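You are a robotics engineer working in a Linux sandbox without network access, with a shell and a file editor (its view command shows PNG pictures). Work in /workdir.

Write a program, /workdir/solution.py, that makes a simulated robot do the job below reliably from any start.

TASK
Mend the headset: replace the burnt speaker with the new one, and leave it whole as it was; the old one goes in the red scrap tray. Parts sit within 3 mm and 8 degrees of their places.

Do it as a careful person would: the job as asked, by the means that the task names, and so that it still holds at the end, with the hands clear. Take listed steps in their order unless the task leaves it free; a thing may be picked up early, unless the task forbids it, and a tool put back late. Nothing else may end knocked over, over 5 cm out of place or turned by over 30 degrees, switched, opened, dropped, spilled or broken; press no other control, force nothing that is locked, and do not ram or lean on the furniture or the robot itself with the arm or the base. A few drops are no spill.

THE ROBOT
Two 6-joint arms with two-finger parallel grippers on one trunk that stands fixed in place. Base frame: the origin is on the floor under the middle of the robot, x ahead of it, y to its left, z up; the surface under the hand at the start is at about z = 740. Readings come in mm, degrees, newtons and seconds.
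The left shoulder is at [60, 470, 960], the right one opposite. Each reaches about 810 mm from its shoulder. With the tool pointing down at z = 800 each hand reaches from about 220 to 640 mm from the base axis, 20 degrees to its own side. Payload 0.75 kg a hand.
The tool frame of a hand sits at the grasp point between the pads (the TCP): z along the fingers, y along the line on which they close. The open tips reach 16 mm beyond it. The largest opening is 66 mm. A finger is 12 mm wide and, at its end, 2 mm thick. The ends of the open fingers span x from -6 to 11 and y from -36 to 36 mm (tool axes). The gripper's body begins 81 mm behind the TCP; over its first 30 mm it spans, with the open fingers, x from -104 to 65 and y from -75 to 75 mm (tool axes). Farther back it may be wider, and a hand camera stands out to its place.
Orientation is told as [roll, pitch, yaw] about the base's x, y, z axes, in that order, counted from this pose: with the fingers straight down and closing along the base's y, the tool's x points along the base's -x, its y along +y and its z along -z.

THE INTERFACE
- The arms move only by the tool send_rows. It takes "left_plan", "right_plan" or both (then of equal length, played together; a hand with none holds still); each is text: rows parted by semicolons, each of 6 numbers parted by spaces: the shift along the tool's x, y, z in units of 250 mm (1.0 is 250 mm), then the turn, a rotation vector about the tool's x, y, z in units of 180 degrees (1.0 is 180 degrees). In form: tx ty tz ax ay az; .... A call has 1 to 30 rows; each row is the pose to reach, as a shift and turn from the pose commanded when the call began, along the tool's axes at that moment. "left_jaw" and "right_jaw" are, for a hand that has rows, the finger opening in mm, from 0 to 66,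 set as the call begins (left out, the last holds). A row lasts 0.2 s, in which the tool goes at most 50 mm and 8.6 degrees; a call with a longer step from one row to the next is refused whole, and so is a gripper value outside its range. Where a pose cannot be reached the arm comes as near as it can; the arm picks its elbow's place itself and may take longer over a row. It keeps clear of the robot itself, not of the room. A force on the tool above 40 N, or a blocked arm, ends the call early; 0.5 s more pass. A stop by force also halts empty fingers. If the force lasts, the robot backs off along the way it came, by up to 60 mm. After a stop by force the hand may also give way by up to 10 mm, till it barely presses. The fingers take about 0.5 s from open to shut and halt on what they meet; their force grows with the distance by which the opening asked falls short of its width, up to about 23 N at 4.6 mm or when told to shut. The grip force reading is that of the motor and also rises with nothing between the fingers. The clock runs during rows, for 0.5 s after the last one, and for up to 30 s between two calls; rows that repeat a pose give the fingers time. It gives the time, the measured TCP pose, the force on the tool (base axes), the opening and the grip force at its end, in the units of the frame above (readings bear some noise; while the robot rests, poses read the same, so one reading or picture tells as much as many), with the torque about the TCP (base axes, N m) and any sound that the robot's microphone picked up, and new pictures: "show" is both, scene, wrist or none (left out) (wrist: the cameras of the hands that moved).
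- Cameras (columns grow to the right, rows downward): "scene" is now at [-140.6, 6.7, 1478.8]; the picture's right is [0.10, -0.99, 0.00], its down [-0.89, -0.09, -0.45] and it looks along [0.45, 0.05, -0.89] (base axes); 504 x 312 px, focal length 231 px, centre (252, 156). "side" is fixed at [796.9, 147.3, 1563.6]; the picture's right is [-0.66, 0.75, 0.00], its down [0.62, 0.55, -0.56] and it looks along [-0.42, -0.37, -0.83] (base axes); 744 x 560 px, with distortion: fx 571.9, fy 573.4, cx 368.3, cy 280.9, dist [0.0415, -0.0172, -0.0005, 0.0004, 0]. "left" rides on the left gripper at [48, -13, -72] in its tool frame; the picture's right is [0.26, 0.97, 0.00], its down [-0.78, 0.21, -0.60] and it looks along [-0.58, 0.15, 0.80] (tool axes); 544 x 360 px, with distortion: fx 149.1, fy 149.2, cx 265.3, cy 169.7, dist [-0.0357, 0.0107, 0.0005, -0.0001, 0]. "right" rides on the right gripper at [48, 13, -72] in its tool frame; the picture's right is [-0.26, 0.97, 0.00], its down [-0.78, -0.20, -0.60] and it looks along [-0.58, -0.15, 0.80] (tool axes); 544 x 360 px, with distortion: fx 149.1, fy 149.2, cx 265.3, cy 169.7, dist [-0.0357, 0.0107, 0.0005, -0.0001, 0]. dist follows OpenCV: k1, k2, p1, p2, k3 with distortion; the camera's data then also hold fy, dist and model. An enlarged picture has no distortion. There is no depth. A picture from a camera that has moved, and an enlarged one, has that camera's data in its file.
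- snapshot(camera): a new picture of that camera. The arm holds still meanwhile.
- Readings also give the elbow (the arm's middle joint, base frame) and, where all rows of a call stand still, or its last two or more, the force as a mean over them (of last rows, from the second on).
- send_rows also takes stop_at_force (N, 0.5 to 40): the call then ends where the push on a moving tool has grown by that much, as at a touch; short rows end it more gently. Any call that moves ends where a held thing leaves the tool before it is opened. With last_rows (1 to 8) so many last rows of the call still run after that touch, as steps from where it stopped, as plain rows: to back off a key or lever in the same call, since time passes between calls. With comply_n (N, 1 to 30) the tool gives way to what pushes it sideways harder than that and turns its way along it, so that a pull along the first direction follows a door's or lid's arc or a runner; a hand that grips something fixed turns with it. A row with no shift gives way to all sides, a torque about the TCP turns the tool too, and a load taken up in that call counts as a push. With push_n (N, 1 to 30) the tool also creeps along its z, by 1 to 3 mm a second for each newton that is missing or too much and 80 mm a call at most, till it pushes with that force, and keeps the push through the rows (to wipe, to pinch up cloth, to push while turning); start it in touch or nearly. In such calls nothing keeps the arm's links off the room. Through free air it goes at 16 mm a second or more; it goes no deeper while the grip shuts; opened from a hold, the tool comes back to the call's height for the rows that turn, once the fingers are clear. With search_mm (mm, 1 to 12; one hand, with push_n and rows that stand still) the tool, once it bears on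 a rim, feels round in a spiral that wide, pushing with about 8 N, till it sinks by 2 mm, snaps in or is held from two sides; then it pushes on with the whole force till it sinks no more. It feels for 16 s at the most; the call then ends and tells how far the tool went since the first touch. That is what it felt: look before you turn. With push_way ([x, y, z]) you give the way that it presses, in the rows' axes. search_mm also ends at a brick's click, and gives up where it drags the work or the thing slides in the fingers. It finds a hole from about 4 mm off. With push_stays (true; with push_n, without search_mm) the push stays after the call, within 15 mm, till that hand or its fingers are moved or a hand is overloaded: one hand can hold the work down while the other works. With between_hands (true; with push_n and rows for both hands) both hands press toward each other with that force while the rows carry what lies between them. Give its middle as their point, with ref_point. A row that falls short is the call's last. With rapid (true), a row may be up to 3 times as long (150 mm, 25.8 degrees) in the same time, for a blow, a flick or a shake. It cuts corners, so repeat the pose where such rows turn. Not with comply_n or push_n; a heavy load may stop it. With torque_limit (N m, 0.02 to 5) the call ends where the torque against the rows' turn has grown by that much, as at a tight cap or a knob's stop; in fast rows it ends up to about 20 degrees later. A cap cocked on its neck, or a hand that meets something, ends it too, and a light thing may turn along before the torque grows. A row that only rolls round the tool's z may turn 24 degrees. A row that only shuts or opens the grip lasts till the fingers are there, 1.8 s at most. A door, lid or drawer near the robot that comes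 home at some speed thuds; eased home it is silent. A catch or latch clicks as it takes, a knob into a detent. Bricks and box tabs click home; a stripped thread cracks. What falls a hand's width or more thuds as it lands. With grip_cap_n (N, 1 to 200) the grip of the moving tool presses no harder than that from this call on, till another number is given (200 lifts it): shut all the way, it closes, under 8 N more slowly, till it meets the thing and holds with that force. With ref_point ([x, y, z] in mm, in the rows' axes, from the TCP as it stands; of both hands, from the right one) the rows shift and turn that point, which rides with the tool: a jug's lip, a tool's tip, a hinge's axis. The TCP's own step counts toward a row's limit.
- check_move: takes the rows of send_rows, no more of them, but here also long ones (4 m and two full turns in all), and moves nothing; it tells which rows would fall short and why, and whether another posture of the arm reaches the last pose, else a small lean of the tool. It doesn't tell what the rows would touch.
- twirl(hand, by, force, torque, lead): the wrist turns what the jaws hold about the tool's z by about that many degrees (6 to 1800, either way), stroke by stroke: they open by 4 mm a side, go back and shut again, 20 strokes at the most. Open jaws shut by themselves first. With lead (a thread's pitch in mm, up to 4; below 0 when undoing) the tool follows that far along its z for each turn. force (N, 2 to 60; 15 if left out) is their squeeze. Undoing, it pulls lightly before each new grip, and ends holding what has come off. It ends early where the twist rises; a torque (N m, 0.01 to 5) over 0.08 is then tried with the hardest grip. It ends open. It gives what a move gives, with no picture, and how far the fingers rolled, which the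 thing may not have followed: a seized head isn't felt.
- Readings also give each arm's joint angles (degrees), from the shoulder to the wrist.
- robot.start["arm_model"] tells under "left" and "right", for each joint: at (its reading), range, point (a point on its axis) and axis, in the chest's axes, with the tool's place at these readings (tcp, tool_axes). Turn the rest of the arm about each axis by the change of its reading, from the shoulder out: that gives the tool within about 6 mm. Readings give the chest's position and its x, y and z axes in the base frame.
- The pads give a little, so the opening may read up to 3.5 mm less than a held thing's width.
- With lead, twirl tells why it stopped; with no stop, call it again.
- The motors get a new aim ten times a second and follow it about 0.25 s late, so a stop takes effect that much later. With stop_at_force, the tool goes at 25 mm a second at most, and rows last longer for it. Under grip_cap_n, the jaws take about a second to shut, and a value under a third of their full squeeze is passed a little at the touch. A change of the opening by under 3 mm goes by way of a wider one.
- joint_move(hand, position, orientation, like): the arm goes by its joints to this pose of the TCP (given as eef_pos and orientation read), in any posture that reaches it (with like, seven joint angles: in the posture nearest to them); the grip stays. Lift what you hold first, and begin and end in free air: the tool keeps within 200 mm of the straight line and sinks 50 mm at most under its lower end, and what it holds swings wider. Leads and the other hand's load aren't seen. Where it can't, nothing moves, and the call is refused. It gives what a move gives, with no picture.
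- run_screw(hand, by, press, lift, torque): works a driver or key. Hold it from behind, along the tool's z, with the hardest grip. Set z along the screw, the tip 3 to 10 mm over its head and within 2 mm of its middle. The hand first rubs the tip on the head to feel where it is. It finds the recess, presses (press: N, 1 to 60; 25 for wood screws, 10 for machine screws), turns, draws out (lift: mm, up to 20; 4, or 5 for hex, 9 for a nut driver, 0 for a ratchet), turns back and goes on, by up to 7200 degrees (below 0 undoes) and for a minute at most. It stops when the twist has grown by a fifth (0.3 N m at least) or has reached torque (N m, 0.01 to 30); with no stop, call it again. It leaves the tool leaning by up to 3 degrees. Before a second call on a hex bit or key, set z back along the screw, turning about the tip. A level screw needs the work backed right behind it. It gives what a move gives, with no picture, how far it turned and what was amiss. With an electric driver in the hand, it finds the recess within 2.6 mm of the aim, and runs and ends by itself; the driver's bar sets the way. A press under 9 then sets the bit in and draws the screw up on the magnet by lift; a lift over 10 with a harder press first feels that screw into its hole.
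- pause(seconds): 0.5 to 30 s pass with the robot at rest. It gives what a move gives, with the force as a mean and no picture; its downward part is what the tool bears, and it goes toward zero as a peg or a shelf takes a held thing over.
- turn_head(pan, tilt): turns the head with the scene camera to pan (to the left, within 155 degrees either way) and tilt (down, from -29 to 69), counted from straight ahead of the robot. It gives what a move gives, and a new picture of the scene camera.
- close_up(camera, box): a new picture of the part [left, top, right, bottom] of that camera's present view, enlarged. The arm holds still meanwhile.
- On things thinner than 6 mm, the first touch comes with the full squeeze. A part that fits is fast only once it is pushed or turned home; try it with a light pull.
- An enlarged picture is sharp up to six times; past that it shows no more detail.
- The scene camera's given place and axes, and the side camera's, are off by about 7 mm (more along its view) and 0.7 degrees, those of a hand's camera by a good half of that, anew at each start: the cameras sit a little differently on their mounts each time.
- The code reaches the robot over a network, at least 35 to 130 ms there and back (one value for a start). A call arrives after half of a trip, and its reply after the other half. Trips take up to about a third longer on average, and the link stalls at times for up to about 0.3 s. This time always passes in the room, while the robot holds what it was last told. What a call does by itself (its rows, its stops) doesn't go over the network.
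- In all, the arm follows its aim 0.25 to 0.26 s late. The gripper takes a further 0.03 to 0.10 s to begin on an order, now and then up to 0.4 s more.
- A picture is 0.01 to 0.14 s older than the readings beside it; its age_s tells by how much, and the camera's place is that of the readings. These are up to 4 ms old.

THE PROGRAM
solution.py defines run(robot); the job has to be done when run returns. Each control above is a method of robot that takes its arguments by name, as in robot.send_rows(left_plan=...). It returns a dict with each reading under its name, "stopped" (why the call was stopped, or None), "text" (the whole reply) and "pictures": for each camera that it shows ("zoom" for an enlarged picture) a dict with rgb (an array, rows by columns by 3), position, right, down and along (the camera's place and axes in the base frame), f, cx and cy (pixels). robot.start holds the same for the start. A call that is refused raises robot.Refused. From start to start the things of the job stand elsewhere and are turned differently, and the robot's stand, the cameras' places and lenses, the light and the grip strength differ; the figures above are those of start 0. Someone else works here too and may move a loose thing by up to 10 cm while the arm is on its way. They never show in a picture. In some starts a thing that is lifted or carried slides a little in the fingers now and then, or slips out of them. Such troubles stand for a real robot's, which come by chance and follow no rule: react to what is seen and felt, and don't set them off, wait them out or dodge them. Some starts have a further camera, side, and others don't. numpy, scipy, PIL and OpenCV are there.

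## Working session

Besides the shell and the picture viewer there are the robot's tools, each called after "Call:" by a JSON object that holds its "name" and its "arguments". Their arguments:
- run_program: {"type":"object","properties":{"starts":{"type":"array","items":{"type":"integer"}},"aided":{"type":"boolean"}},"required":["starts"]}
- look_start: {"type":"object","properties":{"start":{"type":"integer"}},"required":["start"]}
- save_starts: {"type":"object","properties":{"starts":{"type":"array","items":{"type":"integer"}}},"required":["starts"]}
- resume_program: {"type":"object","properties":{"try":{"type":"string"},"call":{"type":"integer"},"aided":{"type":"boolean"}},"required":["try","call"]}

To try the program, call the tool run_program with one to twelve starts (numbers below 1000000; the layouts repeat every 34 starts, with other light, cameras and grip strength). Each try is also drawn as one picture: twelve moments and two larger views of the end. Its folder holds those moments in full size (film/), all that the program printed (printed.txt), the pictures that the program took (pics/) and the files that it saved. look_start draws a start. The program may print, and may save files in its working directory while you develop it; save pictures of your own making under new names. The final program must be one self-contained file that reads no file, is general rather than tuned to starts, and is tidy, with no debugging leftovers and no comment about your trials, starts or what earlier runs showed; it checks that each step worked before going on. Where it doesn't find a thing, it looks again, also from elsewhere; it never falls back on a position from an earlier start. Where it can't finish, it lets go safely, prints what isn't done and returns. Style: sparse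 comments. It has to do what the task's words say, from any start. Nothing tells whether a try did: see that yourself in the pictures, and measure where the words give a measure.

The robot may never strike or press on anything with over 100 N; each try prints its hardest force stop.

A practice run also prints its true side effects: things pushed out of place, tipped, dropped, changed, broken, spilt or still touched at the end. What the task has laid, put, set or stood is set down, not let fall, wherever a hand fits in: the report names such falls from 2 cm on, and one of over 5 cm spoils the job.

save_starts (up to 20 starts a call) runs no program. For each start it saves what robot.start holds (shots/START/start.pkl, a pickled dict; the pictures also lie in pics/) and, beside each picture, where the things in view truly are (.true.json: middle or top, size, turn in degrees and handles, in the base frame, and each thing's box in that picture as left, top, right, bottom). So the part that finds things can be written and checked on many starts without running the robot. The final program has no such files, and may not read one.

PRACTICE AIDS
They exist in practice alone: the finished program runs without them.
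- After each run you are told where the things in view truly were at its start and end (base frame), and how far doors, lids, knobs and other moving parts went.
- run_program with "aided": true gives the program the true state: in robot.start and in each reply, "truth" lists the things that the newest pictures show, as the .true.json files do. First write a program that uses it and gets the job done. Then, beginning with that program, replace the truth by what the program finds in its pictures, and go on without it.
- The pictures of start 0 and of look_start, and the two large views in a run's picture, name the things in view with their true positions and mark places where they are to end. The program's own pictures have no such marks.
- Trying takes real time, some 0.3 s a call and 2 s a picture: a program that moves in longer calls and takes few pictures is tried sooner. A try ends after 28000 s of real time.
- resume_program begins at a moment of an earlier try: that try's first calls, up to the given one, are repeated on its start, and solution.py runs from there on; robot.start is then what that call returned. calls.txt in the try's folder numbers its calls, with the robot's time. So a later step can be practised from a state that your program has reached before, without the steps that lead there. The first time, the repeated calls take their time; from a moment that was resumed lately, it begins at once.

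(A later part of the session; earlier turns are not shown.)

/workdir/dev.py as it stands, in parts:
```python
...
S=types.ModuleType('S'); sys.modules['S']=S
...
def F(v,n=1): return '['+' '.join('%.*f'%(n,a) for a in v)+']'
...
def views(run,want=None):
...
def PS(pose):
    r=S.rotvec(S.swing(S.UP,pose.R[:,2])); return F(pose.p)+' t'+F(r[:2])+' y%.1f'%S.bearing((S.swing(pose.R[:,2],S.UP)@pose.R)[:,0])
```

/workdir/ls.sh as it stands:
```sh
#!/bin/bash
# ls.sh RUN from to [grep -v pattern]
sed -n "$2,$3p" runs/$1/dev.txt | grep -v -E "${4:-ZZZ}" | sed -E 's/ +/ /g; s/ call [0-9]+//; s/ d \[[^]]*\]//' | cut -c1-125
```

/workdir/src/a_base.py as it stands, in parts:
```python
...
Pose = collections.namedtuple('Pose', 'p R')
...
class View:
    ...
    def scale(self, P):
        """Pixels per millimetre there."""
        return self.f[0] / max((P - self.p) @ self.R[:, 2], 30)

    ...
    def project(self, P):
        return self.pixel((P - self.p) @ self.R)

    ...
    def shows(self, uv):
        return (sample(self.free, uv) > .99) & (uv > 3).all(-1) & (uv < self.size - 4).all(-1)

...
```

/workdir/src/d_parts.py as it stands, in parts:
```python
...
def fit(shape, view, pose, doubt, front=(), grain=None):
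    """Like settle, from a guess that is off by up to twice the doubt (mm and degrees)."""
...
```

```bash
cd /workdir && cat src/b_board.py; cat dev.py; cat sh2.py; cat devrun.py; cat stub.py
```

```text
# ---------------------------------------------------------------- the board

BOARD_MIDDLE = vec(29, -18, BOARD_Z)
BOARD_SIZE = vec(290, 600)
LABEL = vec(-65.94, -1.29, BOARD_Z + .2)
RACK = vec(134.4, 116.3, 763.3)
OTHER_CUP = vec(0, -138, 0)
FLAT_EDGES = np.concatenate([rectangle(BOARD_MIDDLE, BOARD_SIZE, 0, (100, 50)),
                             rectangle(LABEL, (17.5, 63), 1.92, (20, 6), -1)])
# Things that stand in the way are upright cylinders: x, y, radius and top.
HEADSET = np.array([(0, 0, 50, 760), (0, -138, 50, 795), (48, 0, 12, 772), (48, -138, 12, 772)]
                   + [(x, -69 + s * y, 16, 793) for s in (-1, 1)
                      for x, y in ((76, 69), (96, 68), (116, 62), (134, 52), (149, 38), (159, 21), (163, 0))], float)
RACK_BLOCKS = np.array([(RACK[0], RACK[1] + y, 13, RACK[2]) for y in range(-60, 61, 10)])


def hidden(P, eye, blocks):
    """Which of these points the cylinders hide from the eye."""
    P = P[:, None]
    sight = (eye - P)[..., :2] * ((blocks[:, 3] - P[..., 2]) / (eye[2] - P[..., 2])).clip(0)[..., None]
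    away = blocks[:, :2] - P[..., :2]
    t = ((away * sight).sum(-1) / ((sight * sight).sum(-1) + 1e-6)).clip(0, 1)
    return (np.linalg.norm(away - sight * t[..., None], axis=-1) < blocks[:, 2] + 2).any(1)


def on_board(P):
    return (abs(P[..., :2] - BOARD_MIDDLE[:2]) < BOARD_SIZE / 2).all(-1)


def board_edges(view, blocks):
    """The edges that have a strip of board in sight beside them: its own, the label's and the rack's."""
    rack = rectangle(RACK, (22.6, 143.6), 0, (24, 4), -1)
    facing = ((view.p - rack[:, 0]) * rack[:, 2]).sum(1) < 0
    rack[facing, 0] += -.5 * rack[facing, 2] + UP * (BOARD_Z - RACK[2])
    edges = np.r_[FLAT_EDGES, rack]
    ok = view.shows(view.project(edges[:, 0])) & ~hidden(edges[:, 0], view.p, blocks)
    ok[:len(FLAT_EDGES)] &= ~hidden(FLAT_EDGES[:, 0], view.p, RACK_BLOCKS)
    if not ok.any():
        return edges[ok]
    uv, n = view.normals(edges[ok])
    beside = view.on_plane(uv - 4 * n, BOARD_Z)
    return edges[ok][on_board(beside) & ~hidden(beside, view.p, np.r_[blocks, RACK_BLOCKS - (0, 0, 4, 0)])]


def match_board(view, blocks, span):
    """Pair the board's edges with the picture: their points, where they were seen, and the weighted normals."""
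    edges = board_edges(view, blocks)
    uv, n = view.normals(edges)
    seen, drop = find_steps(blueness(view.rgb), uv, n, span)
    inside, outside = sample(view.rgb, seen - 3 * n), sample(view.rgb, seen + 3 * n)
    ok = (drop > 12) & view.shows(seen) & is_board(inside) & (blueness(outside) < .5 * blueness(inside))
    # The shadow at the foot of the rack blurs that edge.
    n[(abs(edges[:, 0] - RACK + 12 * UP) < (13, 74, 2)).all(1)] *= .35
    return edges[ok, 0], seen[ok], n[ok]


def fit_board(place, blocks, x, mean, info, spans):
    """Fit x so that the view place(x) shows the board; gives x, its information and how many edges agree."""
    for span in spans:
        P, seen, n = match_board(place(x), blocks, span)
        if len(P) < 12:
            return mean, info, 0

        def miss(y):
            return ((place(y).project(P) - seen) * n).sum(1)
        x, H = robust_fit(miss, x, mean, info, span / 5, max(.8, span / 3), 4)
    return x, H, int((abs(miss(x)) < .6).sum())


def search_board(place, blocks, mean, cov):
    """Like fit_board, from a poor guess."""
    view = place(mean)
    image = cv2.GaussianBlur(is_board(view.rgb).astype(np.float32), (0, 0), 3)
    edges = board_edges(view, blocks)[::2]
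    if len(edges) < 6:
        return mean, np.linalg.inv(cov), 0
    uv, n = view.normals(edges)
    _, J = jacobian(lambda y: place(y).project(edges[:, 0]), mean)
    steps = np.random.default_rng(0).multivariate_normal(0 * mean, cov, 2500)
    steps[0] = 0
    uv = uv + np.einsum('pij,tj->tpi', J, steps)
    score = ((sample(image, uv - 5 * n) - sample(image, uv + 5 * n)) * view.shows(uv)).sum(1)
    fits = [fit_board(place, blocks, mean + steps[k], mean, np.linalg.inv(cov), (14, 9, 5, 3, 2))
            for k in np.argsort(-score)[:5]]
    return max(fits, key=lambda fit: fit[2])


def overhead(view, middle, half, z, scale=1.):
    """The plane at height z as seen from above, where it is seen, and the place of each of its pixels."""
    xs, ys = (np.arange(-h, h, 1 / scale) + m for h, m in zip(half, middle))
    P = np.stack(np.broadcast_arrays(xs[:, None], ys[None], z), -1)
    uv = view.project(P)
    return sample(view.rgb, uv), view.shows(uv), P


def find_board(view):
    """The board's frame in the robot's, and the head's view in the board's frame; or None."""
    rgb, seen, P = overhead(view, (450, 0), (450, 700), BOARD_Z, .5)
    blue = cv2.morphologyEx((is_board(rgb) & seen).astype(np.uint8), cv2.MORPH_OPEN, np.ones((3, 3)))
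    for bridge in (1, 9, 17, 29):
        joined = cv2.morphologyEx(blue, cv2.MORPH_CLOSE, np.ones((bridge, bridge)))
        _, labels, stats, _ = cv2.connectedComponentsWithStats(joined)
        if len(stats) < 2:
            return None
        inside = labels == 1 + stats[1:, cv2.CC_STAT_AREA].argmax()
        middle, size, yaw = cv2.minAreaRect(P[inside][:, :2].astype(np.float32))
        if abs(np.sort(size) - BOARD_SIZE).max() > 60:
            continue
        fits = []
        for turn in (0, 180):
            R0 = rot([0, 0, yaw + turn + 90 * (size[0] > size[1])])
            p0 = vec(*middle, BOARD_Z) - R0 @ BOARD_MIDDLE

            def place(x):
                R = rot([0, 0, x[2]]) @ R0
                return view.at(R.T @ (view.p + x[3:6] - p0 - vec(x[0], x[1], 0)), R.T @ rot(x[6:]) @ view.R)
            doubt = vec(15, 15, 2, 5, 5, 5, .5, .5, .5)
            x, _, agree = search_board(place, HEADSET, np.zeros(9), np.diag(doubt ** 2))
            fits.append((agree, p0 + vec(x[0], x[1], 0), rot([0, 0, x[2]]) @ R0, place(x)))
        agree, origin, axes, placed = max(fits, key=lambda fit: fit[0])
        if agree > 120:
            return Pose(origin, axes), placed
    return None
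"""dev helpers: exec the src parts into one namespace, log pictures, checkpoint."""
import glob,pickle,sys,types,os
import numpy as np
np.set_printoptions(precision=2,suppress=True,linewidth=220)
S=types.ModuleType('S'); sys.modules['S']=S
for f in sorted(glob.glob('/workdir/src/*.py')): exec(compile(open(f).read(),f,'exec'),S.__dict__)
def log(*a):
    with open('dev.txt','a') as f: print(*a,file=f)
def F(v,n=1): return '['+' '.join('%.*f'%(n,a) for a in v)+']'
def st(h,tag=''):
    p,R=h.pose(); r=h.reply
    extra=' | '.join(l for l in r['text'].split('\n') if not l.startswith(('left','right','time','chest','head')))
    log(f"{r['time']:.1f}",h.side[0],tag,F(p),'off',F(h.q-h.command),'F',F(r[h.side+'_contact_force'],0),'gap',h.gap,r['stopped'] or '',extra)
def keep(tag,view,h=None,**kw):
    v=S.copy.copy(view); v.rgb=np.round(v.rgb/v.gain).astype(np.uint8); v.free=np.packbits(v.free>.5,axis=1); v.packed=True; v.blurred={}
    d=dict(tag=tag,view=v,**kw)
    if h is not None: d.update(pose=h.pose(),q=h.q.copy(),gap=h.gap,side=h.side,error=h.error.copy(),mount=h.mount,time=h.reply['time'])
    with open('views.pkl','ab') as f: pickle.dump(d,f)
    return view
def views(run,want=None):
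    out=[]
    if not run.startswith('runs'): run=sorted(glob.glob('/workdir/runs/%s*'%run),key=len)[0]
    with open(run+'/views.pkl','rb') as f:
        k=-1
        while True:
            try: d=pickle.load(f)
            except EOFError: return out
            k+=1; d['k']=k
            if want and not want(d): continue
            v=d['view']
            if v.rgb.ndim<3: v.rgb=S.cv2.imdecode(v.rgb,1)
            if getattr(v,'packed',False): v.free=np.unpackbits(v.free,axis=1)[:,:v.rgb.shape[1]]
            if not hasattr(v,'gain'): v.gain=np.array([.85,.8,.8])
            v.rgb=v.rgb.astype(np.float32)*np.float32(v.gain); v.free=v.free.astype(np.float32); v.blurred={}; out.append(d)
class P(pickle.Pickler):
    def persistent_id(s,o): return 'robot' if o is s.robot else None
def save(name,obj,robot,t=None):
    with open(name+'.ckpt','wb') as f: p=P(f); p.robot=robot; p.dump(obj)
    log('CHECKPOINT',name,t)
def restore(path,robot):
    u=pickle.Unpickler(open('/workdir/runs/'+path+'.ckpt','rb')); u.persistent_load=lambda i:robot
    return u.load()
def draw(im,uv,col=(255,0,255),r=14):
    import cv2
    for u,v in np.reshape(uv,(-1,2)):
        if abs(u)<1e4 and abs(v)<1e4: cv2.circle(im,(int(u*16),int(v*16)),r,col,-1,cv2.LINE_AA,4)
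def sheet(ims,cols=3,w=544,out='/workdir/pics/m1.png',tags=None):
    import cv2
    from PIL import Image
    h=int(w*360/544); ims=[cv2.resize(np.clip(i,0,255).astype(np.uint8),(w,h),interpolation=cv2.INTER_AREA) for i in ims]
    for k,i in enumerate(ims): cv2.putText(i,str(tags[k] if tags else k),(3,12),0,.45,(255,255,0),1,cv2.LINE_AA)
    while len(ims)%cols: ims.append(ims[0]*0)
    Image.fromarray(np.vstack([np.hstack(ims[i:i+cols]) for i in range(0,len(ims),cols)])).save(out)
def overlay(view,shape,pose,hidden=(),im=None,col=(0,255,0)):
    if im is None: im=np.ascontiguousarray((255*(view.rgb.clip(0,255)/255)**.8).astype(np.uint8))
    e=S.trace(shape,view,pose,hidden)[0]
    if len(e): draw(im,view.project(e[:,0]@pose.R.T+pose.p),col,12)
    return im
def PS(pose):
    r=S.rotvec(S.swing(S.UP,pose.R[:,2])); return F(pose.p)+' t'+F(r[:2])+' y%.1f'%S.bearing((S.swing(pose.R[:,2],S.UP)@pose.R)[:,0])
from dev import *
cols=int(sys.argv[1]); w=int(sys.argv[2]); ims=[];tags=[]
for a in sys.argv[3:]:
    r,ks=a.split(':'); ks=[int(k) for k in ks.split(',')]
    for v in views(r,lambda d:d['k'] in ks):
        ims.append(255*(v['view'].rgb.clip(0,255)/255)**.8); tags.append(f"{r}:{v['k']} {v['tag']}")
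sheet(ims,cols,w,tags=tags)
"""Instrumented run of src/* (logs to dev.txt, views to views.pkl)."""
from dev import *
import cv2,time,traceback,functools
STATE=dict(job=None,C=None,depth=0,n=0,t=0)
def truth(reply):
    if 'truth' in reply and STATE['C'] is not None:
        STATE['T']=[(t['name'],np.array(t['centre'])-STATE['C'],t.get('tilt'),t.get('yaw')) for t in reply['truth'] if 'centre' in t]
KEY={'ear pad':'ear pad','dust screen':'screen','pin':'pin','plate':'plate','gasket':'gasket','burnt speaker':'burnt','new speaker':'new speaker'}
def tstr(part):
    c=[t for t in STATE.get('T',()) if KEY[part.name] in t[0]]
    if not c: return ''
    t=min(c,key=lambda t:S.norm(t[1]-part.pose.p)); return ' TRUE %s t%s y%s'%(F(t[1],0),t[2],t[3])
def L(*a): log('%6.1f'%STATE['t']+' '*STATE['depth'],*a)
class Robot:
    def __init__(s,r): s.r=r; s.Refused=r.Refused; s.start=r.start
    def __getattr__(s,n):
        f=getattr(s.r,n)
        def g(**k):
            STATE['n']+=1
            if STATE['n']>STATE.get('cap',1700): raise RuntimeError('call cap')
            try: r=f(**k)
            except s.Refused as e: L('REFUSED',n,e); raise
            STATE['t']=r.get('time',STATE['t'])
            if n in('snapshot','close_up','turn_head'): truth(r)
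            extra=' | '.join(l for l in r['text'].split('\n') if l.startswith('heard'))
            if r.get('stopped') or extra: L('!!',r.get('stopped') or '',extra)
            return r
        return g
def store(tag,view,h=None):
    v=S.copy.copy(view); v.rgb=cv2.imencode('.jpg',np.round(v.rgb/v.gain).clip(0,255).astype(np.uint8),[1,95,cv2.IMWRITE_JPEG_SAMPLING_FACTOR,cv2.IMWRITE_JPEG_SAMPLING_FACTOR_444])[1]
    v.free=np.packbits(v.free>.5,axis=1); v.packed=True; v.blurred={}
    d=dict(tag=tag,view=v,truth=STATE.get('T'),fits=[],time=STATE['t'])
    if h is not None: d.update(pose=h.pose(),q=h.q.copy(),gap=h.gap,side=h.side,error=h.error.copy(),mount=h.mount)
    flush(); STATE['pending']=d; STATE['k']=STATE.get('k',-1)+1; STATE['view']=view
def flush():
    d=STATE.pop('pending',None)
    if d:
        with open('views.pkl','ab') as f: pickle.dump(d,f)
def wrapm(cls,name,after=None,before=None):
    f=getattr(cls,name)
    @functools.wraps(f)
    def g(self,*a,**k):
        if before: before(self,*a,**k); STATE['depth']+=1
        try: r=f(self,*a,**k)
        except Exception as e:
            if before: L('raised',type(e).__name__,e)
            raise
        finally:
            if before: STATE['depth']-=1
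        if after: after(self,r,*a,**k)
        return r
    setattr(cls,name,g)
def shape_name(sh):
    for n in('PAD','PAD_ON_CUP','SCREEN','GASKET','SPEAKER','PIN','HELD_PIN','LYING_PIN','FLIPPED_PIN','PLATE','CUP','CRADLE','RACK_TOP'):
        full=getattr(S,n)
        if sh is full: return n
        for i,pc in enumerate(full):
            if pc is sh[0]: return n+('' if len(sh)==len(full) else '[%d:%d]'%(i,i+len(sh)))
    return 'RACK_TOP'
def instrument():
    H,J=S.Hand,S.Job
    wrapm(H,'go',lambda h,r,p,R,force=None,straight=False:L(h.side[0],'go',F(p),'miss',F(r),'' if force is None else 'f%.1f'%force,'F%s'%F(h.reply[h.side+'_contact_force'],0) if force else ''))
    dr=H.drive; go=H.go
    def drive(h,c):
        q0,c0,t0=h.q.copy(),h.command.copy(),STATE['t']; dr(h,c)
        with open('moves.pkl','ab') as f: pickle.dump(dict(side=h.side,q0=q0,c0=c0,c=c,q=h.q.copy(),t0=t0,t=STATE['t'],go=STATE.get('go'),sag=h.sag,J=h.chain(h.q)[2],F=h.reply[h.side+'_contact_force'],gap=h.gap),f)
    def go2(h,p,R,force=None,straight=False):
        STATE['go']=(h.solve(p,R),force,straight); return go(h,p,R,force,straight)
    H.drive=drive; H.go=go2
    gl=H.glide
    def glide(h,step,loaded=False):
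        p=h.pose(h.landed).p; STATE['go']=(h.q,'glide',0); gl(h,step,loaded); L(h.side[0],'glide',F(step),'miss',F(h.pose().p-p-step),'at',F(h.pose().p),'LOADED' if loaded else '')
    H.glide=glide
    wrapm(J,'hole_filled',lambda j,r,*a:L('hole filled',r))
    wrapm(H,'grip',lambda h,r,gap,*a:L('grip',gap,'->',h.gap))
    wrapm(H,'calibrate',lambda h,r:L('calib',r,F(h.mount[0])))
    def lk(h,v): store('look',v,h); L('look #%d'%STATE['k'],'%.2f'%h.agree,'jump',F(h.pose().p-STATE['p0']))
    f=H.look
    def look(h,*a): STATE['p0']=h.pose().p; v=f(h,*a); lk(h,v); return v
    H.look=look
    wrapm(H,'zoom',lambda h,v,P:(store('zoom',v,h),L('zoom #%d'%STATE['k'],'call',STATE['n'])))
    wrapm(J,'head_zoom',lambda j,v,P:(store('head',v),L('headzoom #%d'%STATE['k'])))
    fit=S.fit; search=S.search
    def fit2(shape,view,pose,doubt,front=(),**k):
        r=fit(shape,view,pose,doubt,front,**k)
        if not STATE.get('quiet'):
            v=STATE['view']; T=S.compose(S.Pose(v.p,v.R),S.inverse(S.Pose(view.p,view.R))); P=S.compose(T,r[0])
            L('  fit',shape_name(shape),PS(P),'d',F(r[0].p-pose.p),'q%.2f'%r[1])
            if 'pending' in STATE: STATE['pending']['fits'].append((shape_name(shape),P,r[1],S.compose(T,pose)))
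        return r
    def search2(*a):
        STATE['quiet']=1; r=search(*a); STATE['quiet']=0; L('  search',' '.join('%s%.2f'%(F(p.p,0),q) for p,q in sorted(r,key=lambda r:-r[1])[:4])); return r
    S.fit=fit2; S.search=search2
    ft=S.find_tray
    def ft2(*a):
        r=ft(*a); L('  tray',r[0] is not None and F(r[0]),'%.2f'%r[1],[F(t[1],0) for t in STATE.get('T',()) if 'tray' in t[0]]); return r
    S.find_tray=ft2
    def planned(j,g,part,goal):
        if g.hand:
            p,R=S.compose(part.pose,S.inverse(g.held)); STATE.get('mute') or L('plan',g.hand.side,'cost %.1f yaw %.0f lean %.0f'%(g.cost,S.bearing(-R[:,0]),np.degrees(np.arcsin(-R[2,0]))),'off',F(p-part.pose.p),'goal',F(goal.p))
    wrapm(J,'plan',planned)
    wrapm(J,'plan_swing',lambda j,g,part,u:planned(j,g,u,u.pose))
    wrapm(J,'right',before=lambda j,p:(L('RIGHT',PS(p.upset.pose)+tstr(p.upset)),STATE.update(mute=1)))
    wrapm(J,'topple',before=lambda j,p:L('TOPPLE'))
    wrapm(J,'swing_up',lambda j,r,h:L('swung'),before=lambda j,h:L('SWING'))
    wrapm(J,'in_hole',lambda j,r,h,v,p:L('standing',r,p.where))
    wrapm(J,'hunt',lambda j,p,*a:L('hunt',p and (shape_name(p.shape),PS(p.pose)+tstr(p))))
    mt=J.match
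    def match(j,p,v,near):
        STATE['quiet']=1; r=mt(j,p,v,near); STATE['quiet']=0; L('  match',shape_name(p.shape),PS(r[1]),'q%.2f'%r[0])
        if 'pending' in STATE: STATE['pending']['fits'].append((shape_name(p.shape),r[1],r[0],near))
        return r
    J.match=match
    wrapm(J,'park',before=lambda j:j.holding and L('PARK')); wrapm(J,'ease',lambda j,r,*a:r and L('EASED'))
    for n in('pick','locate','press'): wrapm(J,n,before=lambda j,*a,n=n:(STATE.update(mute=0),L(n.upper(),[x.name for x in a if isinstance(x,S.Part)])))
    wrapm(J,'let_go',before=lambda j:L('LET GO'))
    wrapm(J,'carry',before=lambda j,p,*a:L('=== CARRY',p.name,'call',STATE['n']))
    for n in('set_down','insert','close_in','inspect','clear_cup'): wrapm(J,n,before=lambda j,*a,n=n:L(n.upper()))
    wrapm(J,'work',lambda j,r,*a:L('work ->',r),lambda j,h,pose,way,lim:L('work',way,lim))
    wrapm(J,'lower',lambda j,r,*a:L('lowered, short %.1f'%r))
    wrapm(J,'measure',lambda j,r,h,p,*a:L('measure',r,PS(p.pose)+tstr(p)))
    wrapm(J,'see_held',lambda j,r,h,v:L('held',F(j.held.p),'up %.0f'%S.bearing(-j.held.R[[2,0],2]),PS(j.holding.pose)+tstr(j.holding)))
    wrapm(J,'seated',lambda j,r,h,p,*a:L('SEATED',r,PS(p.pose)+tstr(p),'cup',PS(j.cup),'perch',F(j.perch)))
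def main(robot,body=None):
    for t in robot.start.get('truth',()):
        if t['name']=='black ear pad' and STATE['C'] is None: STATE['C']=np.array(t['centre'])*[1,1,0]
    instrument(); t0=time.time()
    try: (body or S.run)(Robot(robot))
    except Exception: log(traceback.format_exc()); print(traceback.format_exc()[-600:])
    flush(); log('END real %.0f s, calls %d'%(time.time()-t0,STATE['n']))
def inject(job,rng,wanted,span=(1,14)):
    """Let each wanted part slip once, some moves after it was lifted."""
    H=S.Hand; dr=H.drive; left={}
    def drive(h,c):
        dr(h,c); p=job.holding
        if p is not None and p.where=='hand' and wanted(p):
            left.setdefault(p,rng.integers(*span)); left[p]-=1
            if left[p]==0:
                L('INJECT',p.name,PS(S.compose(h.pose(),job.held)))
                h.read(h.rows(np.zeros((4,6)),**{h.side+'_jaw':min(66,p.width+8)})); h.read(h.rows(np.zeros((4,6)),**{h.side+'_jaw':0}))
    H.drive=drive
    return left
import sys; sys.path.insert(0,'/workdir')
import devrun
def run(robot): devrun.main(robot)
```

```bash
cd /workdir && ./ls.sh 058_start280 1290 1404 " go |glide"; echo ------; ./ls.sh 058_start283 1485 1571 " go |glide"
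```

```text
 772.3 match PLATE [18.3 111.6 758.4] t[0.2 -0.0] y-1.7 q0.86
 772.3 measure True [18.3 111.6 758.4] t[0.2 -0.0] y-1.7 TRUE [19 112 757] t0 y-92.0
 772.3 CLOSE_IN
 777.8 lowered, short 0.1
 780.4 grip 0 -> 50.4
 782.0 INSERT
 784.2 INJECT plate [1.9 -0.1 808.2] t[0.7 -0.0] y-1.7
 790.2 raised Lost a part is not in the fingers, or not where it was thought to be
 792.0 grip 62 -> 62.1
 795.2 grip 66 -> 65.8
 795.2 LOCATE ['plate']
 796.4 look #164 0.97 jump [-0.2 -0.3 1.1]
 796.4 search [120 -117 755]0.39 [126 -102 757]0.38 [126 -102 757]0.35 [133 -94 756]0.35
 796.4 zoom #165
 796.4 match PLATE [119.8 -117.8 753.4] t[3.9 5.4] y5.0 q0.17
 796.4 zoom #166
 796.4 match PLATE [128.8 -100.3 755.3] t[1.3 3.9] y-52.0 q0.19
 796.4 hunt None
 806.2 look #167 0.98 jump [0.3 0.3 0.2]
 806.2 search [45 -132 759]0.43 [46 -135 757]0.39 [48 -135 757]0.37 [138 -101 757]0.37
 806.2 zoom #168
 806.2 match PLATE [134.7 -106.3 752.9] t[0.6 6.7] y-66.7 q0.20
 806.2 zoom #169
 806.2 match PLATE [112.6 -129.3 755.9] t[0.9 0.5] y66.9 q0.17
 806.2 hunt None
 816.5 look #170 0.98 jump [0.1 -0.1 0.3]
 816.5 search [127 -112 758]0.41 [131 -103 757]0.38 [137 -90 758]0.36 [134 -95 758]0.35
 816.5 zoom #171
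 816.5 match PLATE [128.0 -111.1 759.1] t[1.5 1.0] y10.2 q0.19
 816.5 zoom #172
 816.5 match PLATE [132.9 -93.9 754.6] t[-0.4 4.6] y-57.7 q0.17
 816.5 hunt None
 826.4 look #173 0.98 jump [-0.0 -0.3 -0.3]
 826.4 search [135 -97 757]0.36 [129 -112 756]0.35 [136 -96 758]0.35 [136 -96 758]0.35
 826.4 zoom #174
 826.4 match PLATE [134.2 -95.5 756.0] t[1.1 5.7] y1.1 q0.16
 826.4 zoom #175
 826.4 match PLATE [124.6 -110.2 753.7] t[-1.0 4.7] y4.3 q0.16
 826.4 hunt None
 838.8 headzoom #176
 838.8 search [47 -304 756]0.47 [49 -304 753]0.43 [50 -303 755]0.41 [92 -303 754]0.41
 838.8 headzoom #177
 838.8 match PLATE [52.8 -304.9 753.4] t[37.9 3.4] y24.4 q0.40
 838.8 headzoom #178
 838.8 match PLATE [93.0 -302.0 754.0] t[37.6 10.2] y15.7 q0.40
 838.8 hunt None
 838.8 headzoom #179
 838.8 search [-37 -22 773]0.31 [-30 -23 772]0.31 [-38 -1 769]0.30 [-72 -3 757]0.30
 838.8 hunt None
 858.8 look #180 0.96 jump [-0.6 0.8 -0.7]
 858.8 look #181 0.98 jump [-0.1 -0.0 -0.1]
 858.8 search [-7 270 749]0.47 [168 -128 757]0.33 [-10 270 749]0.31 [100 -235 756]0.28
 858.8 hunt None
 865.8 look #182 1.00 jump [0.5 1.3 0.4]
 865.8 look #183 1.00 jump [0.2 -0.1 0.1]
 865.8 search [78 -55 773]0.87 [203 145 750]0.67 [203 145 750]0.66 [203 144 750]0.65
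 865.8 zoom #184
 865.8 match PLATE [203.6 148.5 758.6] t[2.9 37.7] y-67.9 q0.40
 865.8 zoom #185
 865.8 match PLATE [208.5 102.6 753.3] t[3.2 39.0] y-63.3 q0.36
 865.8 zoom #186
 865.8 match PLATE [65.0 -4.5 771.6] t[7.9 20.8] y-9.1 q0.20
 865.8 hunt None
 882.5 look #187 0.96 jump [-0.1 0.7 -0.4]
 883.8 look #188 0.94 jump [1.2 0.4 2.3]
 883.8 search [95 -307 752]0.64 [68 -308 752]0.55 [91 -308 751]0.55 [91 -308 751]0.51
 883.8 zoom #189
 883.8 match PLATE [88.2 -310.1 750.7] t[46.8 -0.4] y-65.1 q0.29
 883.8 zoom #190
 883.8 match PLATE [68.6 -307.9 751.7] t[44.0 -0.2] y58.3 q0.32
 883.8 zoom #191
 883.8 match PLATE [51.0 -307.3 752.3] t[43.9 0.3] y60.6 q0.33
 883.8 zoom #192
 883.8 match PLATE [190.5 -30.1 754.4] t[-10.1 35.6] y-53.8 q0.25
 883.8 hunt None
 908.9 look #193 0.98 jump [-0.0 -1.2 0.4]
 910.1 look #194 0.98 jump [0.1 0.1 0.1]
 910.1 search [210 -97 749]0.63 [203 134 749]0.60 [203 135 750]0.55 [187 -100 749]0.54
 910.1 zoom #195
 910.1 match PLATE [211.2 -95.2 749.4] t[11.4 25.6] y-131.5 q0.24
 910.1 zoom #196
 910.1 match PLATE [202.5 128.8 758.5] t[2.3 38.6] y-67.1 q0.41
 910.1 zoom #197
 910.1 match PLATE [192.1 -96.1 755.9] t[4.8 39.9] y51.5 q0.26
 910.1 zoom #198
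 910.1 match PLATE [196.3 -62.5 753.3] t[4.4 28.2] y56.5 q0.27
 910.1 hunt None
 910.1 raised Trouble the plate is nowhere to be seen
------
 919.6 raised Lost a part is not in the fingers, or not where it was thought to be
 919.6 raised Lost a part is not in the fingers, or not where it was thought to be
 921.4 grip 62 -> 61.8
 924.4 grip 66 -> 66.0
 924.4 LOCATE ['plate']
 925.5 look #206 0.94 jump [-0.4 0.4 -0.9]
 925.5 search [42 -35 771]0.37 [43 -35 772]0.34 [122 -105 758]0.31 [42 -36 772]0.31
 925.5 zoom #207
 925.5 match PLATE [40.4 -32.4 771.7] t[19.2 25.3] y-56.5 q0.15
 925.5 hunt None
 933.9 look #208 0.88 jump [-0.4 -0.1 0.9]
 933.9 search [48 -135 757]0.37 [48 -135 757]0.37 [48 -135 757]0.37 [56 -17 773]0.31
 933.9 hunt None
 940.3 look #209 0.98 jump [-0.2 0.3 0.1]
 940.3 search [100 -21 775]0.40 [101 -21 775]0.39 [100 -20 775]0.39 [48 -30 772]0.38
 940.3 zoom #210
 940.3 match PLATE [99.5 -24.7 777.9] t[-1.4 32.4] y7.4 q0.13
 940.3 zoom #211
 940.3 match PLATE [44.8 -31.7 772.0] t[18.4 26.5] y-48.2 q0.14
 940.3 hunt None
 949.9 look #212 0.98 jump [-0.2 0.0 -1.2]
 949.9 search [45 -30 772]0.39 [100 -20 773]0.37 [43 -34 772]0.37 [101 -20 775]0.34
 949.9 zoom #213
 949.9 match PLATE [46.1 -28.4 771.6] t[23.5 25.5] y58.3 q0.16
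 949.9 zoom #214
 949.9 match PLATE [101.8 -28.5 772.5] t[-4.5 30.4] y9.8 q0.15
 949.9 hunt None
 962.7 headzoom #215
 962.7 search [-28 3 789]0.31 [55 -147 756]0.28 [52 -146 759]0.28 [-35 -12 773]0.27
 962.7 hunt None
 962.7 headzoom #216
 962.7 search [-34 18 777]0.31 [-34 18 774]0.30 [-30 -26 773]0.29 [-26 18 773]0.28
 962.7 hunt None
 975.5 look #217 0.93 jump [0.9 1.6 2.5]
 976.7 look #218 0.93 jump [-0.0 -0.3 -0.3]
 976.7 search [212 -203 752]0.63 [211 -205 752]0.61 [211 -202 752]0.60 [-46 -33 756]0.39
 976.7 zoom #219
 976.7 match PLATE [210.7 -197.7 752.4] t[7.0 27.9] y-4.4 q0.21
 976.7 zoom #220
 976.7 match PLATE [-45.4 -33.6 756.0] t[-4.9 -4.1] y-50.4 q0.16
 976.7 hunt None
 988.1 look #221 1.00 jump [1.9 1.1 1.5]
 988.1 look #222 1.00 jump [0.1 -0.1 -0.1]
 988.1 search [130 -53 759]0.31 [130 -39 760]0.30 [198 343 746]0.30 [129 102 756]0.29
 988.1 hunt None
 996.7 look #223 0.92 jump [0.1 1.1 -2.3]
 997.9 look #224 0.92 jump [0.4 -0.1 0.4]
 997.9 search [142 -321 753]0.71 [97 -322 751]0.57 [103 -320 753]0.56 [103 -320 753]0.55
 997.9 zoom #225
 997.9 match PLATE [143.6 -320.9 752.4] t[40.4 1.1] y-51.2 q0.35
 997.9 zoom #226
 997.9 match PLATE [100.1 -319.0 754.5] t[39.6 2.7] y-115.4 q0.30
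 997.9 zoom #227
 997.9 match PLATE [192.6 -33.0 754.6] t[-11.1 34.9] y13.3 q0.23
 997.9 zoom #228
 997.9 match PLATE [196.4 -55.0 752.3] t[-0.3 39.8] y-59.0 q0.37
 997.9 hunt None
1021.7 look #229 0.90 jump [-1.0 -1.2 0.3]
1022.9 look #230 0.97 jump [0.7 0.6 -0.1]
1022.9 search [49 -29 771]0.50 [49 -30 772]0.45 [48 -31 772]0.44 [80 -175 756]0.36
1022.9 zoom #231
1022.9 match PLATE [52.3 -27.5 770.5] t[30.3 20.2] y-1.9 q0.13
1022.9 zoom #232
1022.9 match PLATE [81.5 -172.8 755.3] t[8.7 6.3] y-130.1 q0.16
1022.9 hunt None
1022.9 raised Trouble the plate is nowhere to be seen
```

```bash
cd /workdir && python3 sh2.py 3 544 058_start280:164,167,170 058_start283:206,208,209 && grep -n "INJECT" runs/058_start287/dev.txt runs/058_start293/dev.txt runs/058_start283/dev.txt; ./ls.sh 058_start287 1200 1225 " go |glide";  ./ls.sh 058_start293 1190 1220 " go |glide"
```

```text
runs/058_start287/dev.txt:79:  59.6   INJECT ear pad [-59.8 100.7 810.8] t[-0.3 -0.3] y-0.1
runs/058_start287/dev.txt:181: 121.5   INJECT dust screen [38.9 101.7 755.0] t[-0.7 -0.5] y0.6
runs/058_start287/dev.txt:484: 273.5   INJECT pin [141.6 143.8 806.7] t[-0.7 -0.9] y-29.6
runs/058_start287/dev.txt:775: 459.1   INJECT plate [0.2 1.3 777.7] t[0.9 0.6] y-1.1
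runs/058_start287/dev.txt:832: 499.5   INJECT gasket [77.9 222.3 774.0] t[0.1 0.0] y-1.3
runs/058_start287/dev.txt:909: 552.7   INJECT burnt speaker [-0.3 -0.1 787.1] t[0.1 0.2] y-1.0
runs/058_start287/dev.txt:1203: 710.4   INJECT plate [1.9 1.2 808.3] t[0.5 1.0] y-2.2
runs/058_start293/dev.txt:152:  97.5   INJECT dust screen [41.3 104.4 799.7] t[0.1 0.1] y0.3
runs/058_start293/dev.txt:771: 425.8   INJECT plate [-0.2 192.0 779.3] t[-0.2 -0.1] y-0.9
runs/058_start293/dev.txt:861: 497.9   INJECT gasket [-0.8 1.9 795.8] t[0.6 0.7] y-1.1
runs/058_start293/dev.txt:954: 558.3   INJECT burnt speaker [-94.9 -127.4 777.7] t[0.2 0.0] y-10.9
runs/058_start293/dev.txt:1124: 669.2   INJECT gasket [79.8 222.3 754.8] t[-0.1 -0.4] y-1.0
runs/058_start293/dev.txt:1194: 710.5   INJECT plate [16.0 93.3 809.2] t[-0.1 0.6] y-1.8
runs/058_start283/dev.txt:50:  36.8   INJECT ear pad [-1.1 -2.5 820.4] t[-0.3 -0.0] y0.1
runs/058_start283/dev.txt:168: 109.9   INJECT dust screen [77.6 -64.5 769.0] t[-0.2 0.2] y0.1
runs/058_start283/dev.txt:791: 457.3   INJECT plate [1.4 0.4 781.0] t[0.6 -0.1] y-2.9
runs/058_start283/dev.txt:853: 502.6   INJECT gasket [-81.1 -73.4 765.4] t[0.1 0.1] y-3.5
runs/058_start283/dev.txt:1086: 688.4  INJECT burnt speaker [26.7 -236.0 819.4] t[0.4 0.2] y-1.3
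runs/058_start283/dev.txt:1214: 770.9    INJECT new speaker [-2.0 -0.8 781.5] t[-0.3 0.5] y0.2
runs/058_start283/dev.txt:1484: 912.8    INJECT plate [2.2 1.3 810.5] t[0.2 0.5] y-1.9
 707.1 INSERT
 710.4 INJECT plate [1.9 1.2 808.3] t[0.5 1.0] y-2.2
 715.3 raised Lost a part is not in the fingers, or not where it was thought to be
 717.0 grip 62 -> 61.9
 720.2 grip 66 -> 65.8
 720.2 LOCATE ['plate']
 721.3 look #158 0.95 jump [-1.6 -1.8 -0.4]
 721.3 search [135 -97 757]0.35 [131 -97 757]0.34 [132 -95 757]0.34 [140 93 757]0.32
 721.3 zoom #159
 721.3 match PLATE [133.4 -94.2 756.2] t[5.1 2.5] y41.3 q0.13
 721.3 hunt None
 727.1 look #160 0.98 jump [-0.0 0.3 -0.4]
 727.1 search [136 -98 756]0.32 [99 -124 758]0.30 [111 -118 758]0.29 [138 -93 757]0.29
 727.1 hunt None
 732.9 look #161 0.92 jump [-0.4 0.2 -0.4]
 732.9 search [140 89 757]0.30 [133 -59 758]0.29 [131 -93 758]0.28 [130 -94 757]0.28
 732.9 hunt None
 706.9 grip 0 -> 50.4
 708.5 INSERT
 710.5 INJECT plate [16.0 93.3 809.2] t[-0.1 0.6] y-1.8
 715.0 raised Lost a part is not in the fingers, or not where it was thought to be
 716.8 grip 62 -> 61.6
 720.0 grip 66 -> 65.9
 720.0 LOCATE ['plate']
 721.2 look #148 1.00 jump [0.8 -1.2 0.5]
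 721.2 search [-1 24 781]0.27 [-12 -15 773]0.25 [-11 -15 774]0.25 [-1 25 781]0.24
 721.2 hunt None
 726.7 look #149 1.00 jump [-0.7 1.0 -0.5]
 726.7 search [70 -7 772]0.32 [138 62 758]0.31 [139 63 758]0.31 [69 -6 772]0.30
 726.7 hunt None
 733.2 look #150 1.00 jump [0.1 -1.1 0.9]
 733.2 search [79 -4 757]0.25 [58 -3 770]0.25 [70 -5 756]0.25 [-14 33 776]0.23
 733.2 hunt None
 737.9 look #151 1.00 jump [-0.7 1.1 -0.0]
 737.9 search [130 63 756]0.25 [-49 18 772]0.25 [-16 32 773]0.25 [-14 34 778]0.24
 737.9 hunt None
 743.6 headzoom #152
```

View /workdir/pics/m1.png

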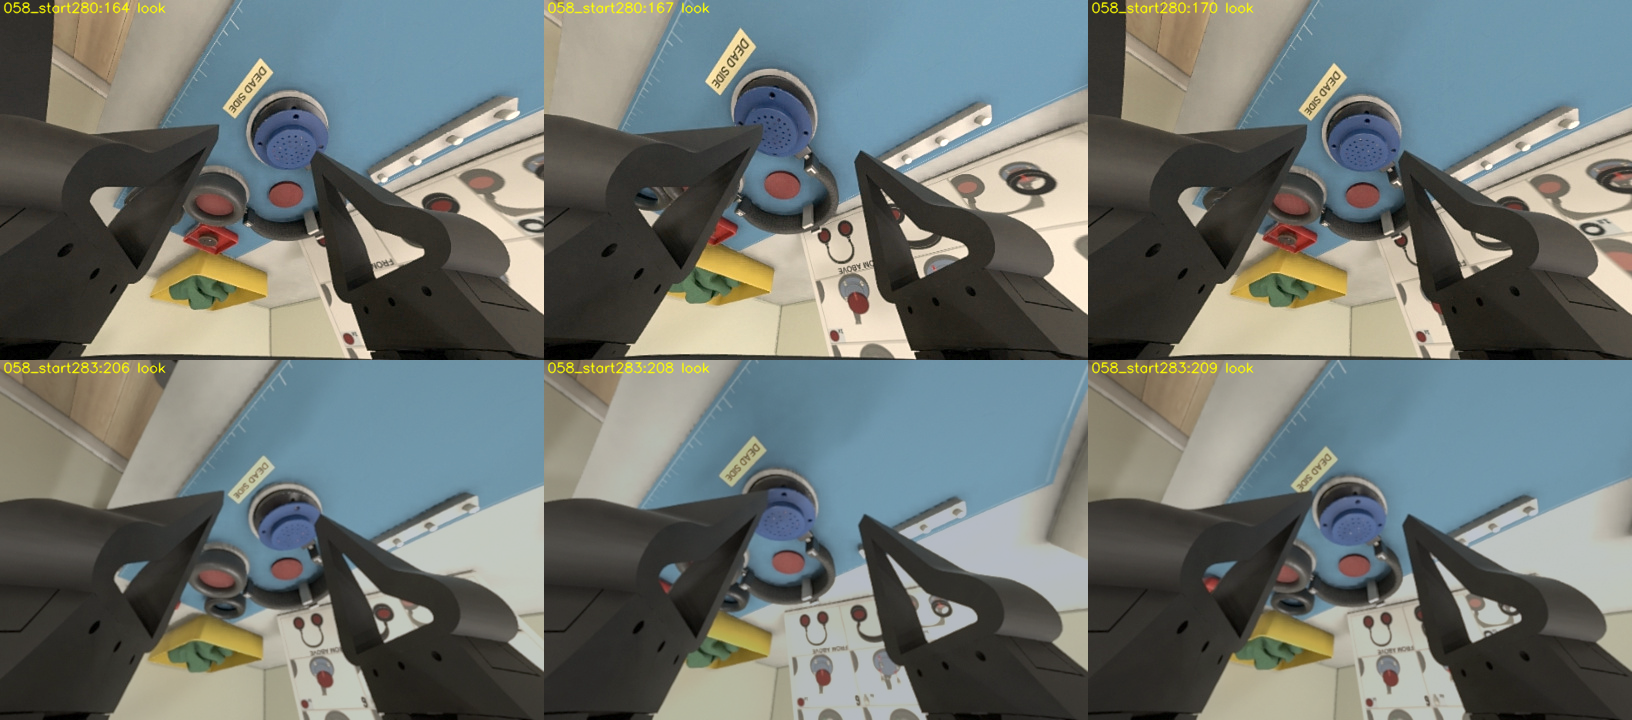

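```bash
cd /workdir && cat > t_lost.py <<'E'
from dev import *
import time
for run,k in (('058_start280',164),('058_start283',206),('058_start287',158),('058_start293',148)):
    d=views(run,lambda d:d['k']==k)[0]; v=d['view']
    T=[t for t in d['truth'] if 'plate' in t[0] or 'gasket' in t[0] or 'screen' in t[0] or 'pad' in t[0]]
    print(run,[(t[0],F(t[1],0),t[2],t[3]) for t in T])
    t=[t for t in T if 'plate' in t[0]][0]
    for dz in (0,2):
        pose=S.Pose(t[1]+dz*S.UP,np.eye(3))
        p,q=S.fit(S.PLATE,v,pose,(2.5,2.5,3,8,8,15)); print('  ',PS(p),'%.2f'%q, 'shows',v.shows(v.project(pose.p)),v.scale(pose.p))
E
python3 t_lost.py
```

```text
058_start280 [('orange gasket', '[2 1 776]', 1, -93.0), ('blue speaker plate', '[3 -1 782]', 11, -92.0), ('red dust screen', '[78 -67 755]', 0, -90.0), ('black ear pad', '[-57 -236 764]', 0, -83.0)]
   [2.0 -2.0 783.1] t[7.8 5.2] y-1.5 0.75 shows True 0.9369331991580555
   [1.7 -1.9 783.6] t[7.9 5.7] y-1.5 0.77 shows True 0.9464873205385836
058_start283 [('orange gasket', '[1 1 776]', 0, -130.0), ('blue speaker plate', '[5 2 783]', 12, -92.0), ('red dust screen', '[85 -63 755]', 0, -85.0), ('black ear pad', '[81 -227 764]', 0, -87.0)]
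   [4.3 1.3 786.5] t[-1.7 1.0] y-0.3 0.25 shows True 0.8412854356324632
   [3.9 1.4 787.2] t[-1.3 1.1] y-0.1 0.26 shows True 0.8489680392686346
058_start287 [('orange gasket', '[2 1 776]', 0, -92.0), ('blue speaker plate', '[0 -1 782]', 11, -92.0), ('red dust screen', '[38 102 755]', 0, -90.0), ('black ear pad', '[-59 102 764]', 0, -93.0)]
   [-1.7 -1.1 784.3] t[7.0 -6.4] y-3.4 0.86 shows True 0.9514244490670256
   [-2.0 -0.8 785.0] t[7.5 -6.4] y-3.4 0.86 shows True 0.9612477741316222
058_start293 [('orange gasket', '[1 2 776]', 1, -89.0), ('blue speaker plate', '[18 91 773]', 13, -92.0), ('red dust screen', '[38 102 755]', 0, -91.0), ('black ear pad', '[-60 103 764]', 0, -89.0)]
   [17.3 91.2 774.1] t[2.2 11.3] y-1.9 0.80 shows True 1.148080069891714
   [17.2 91.3 774.8] t[2.5 11.8] y-1.9 0.80 shows True 1.1625162754821896
```

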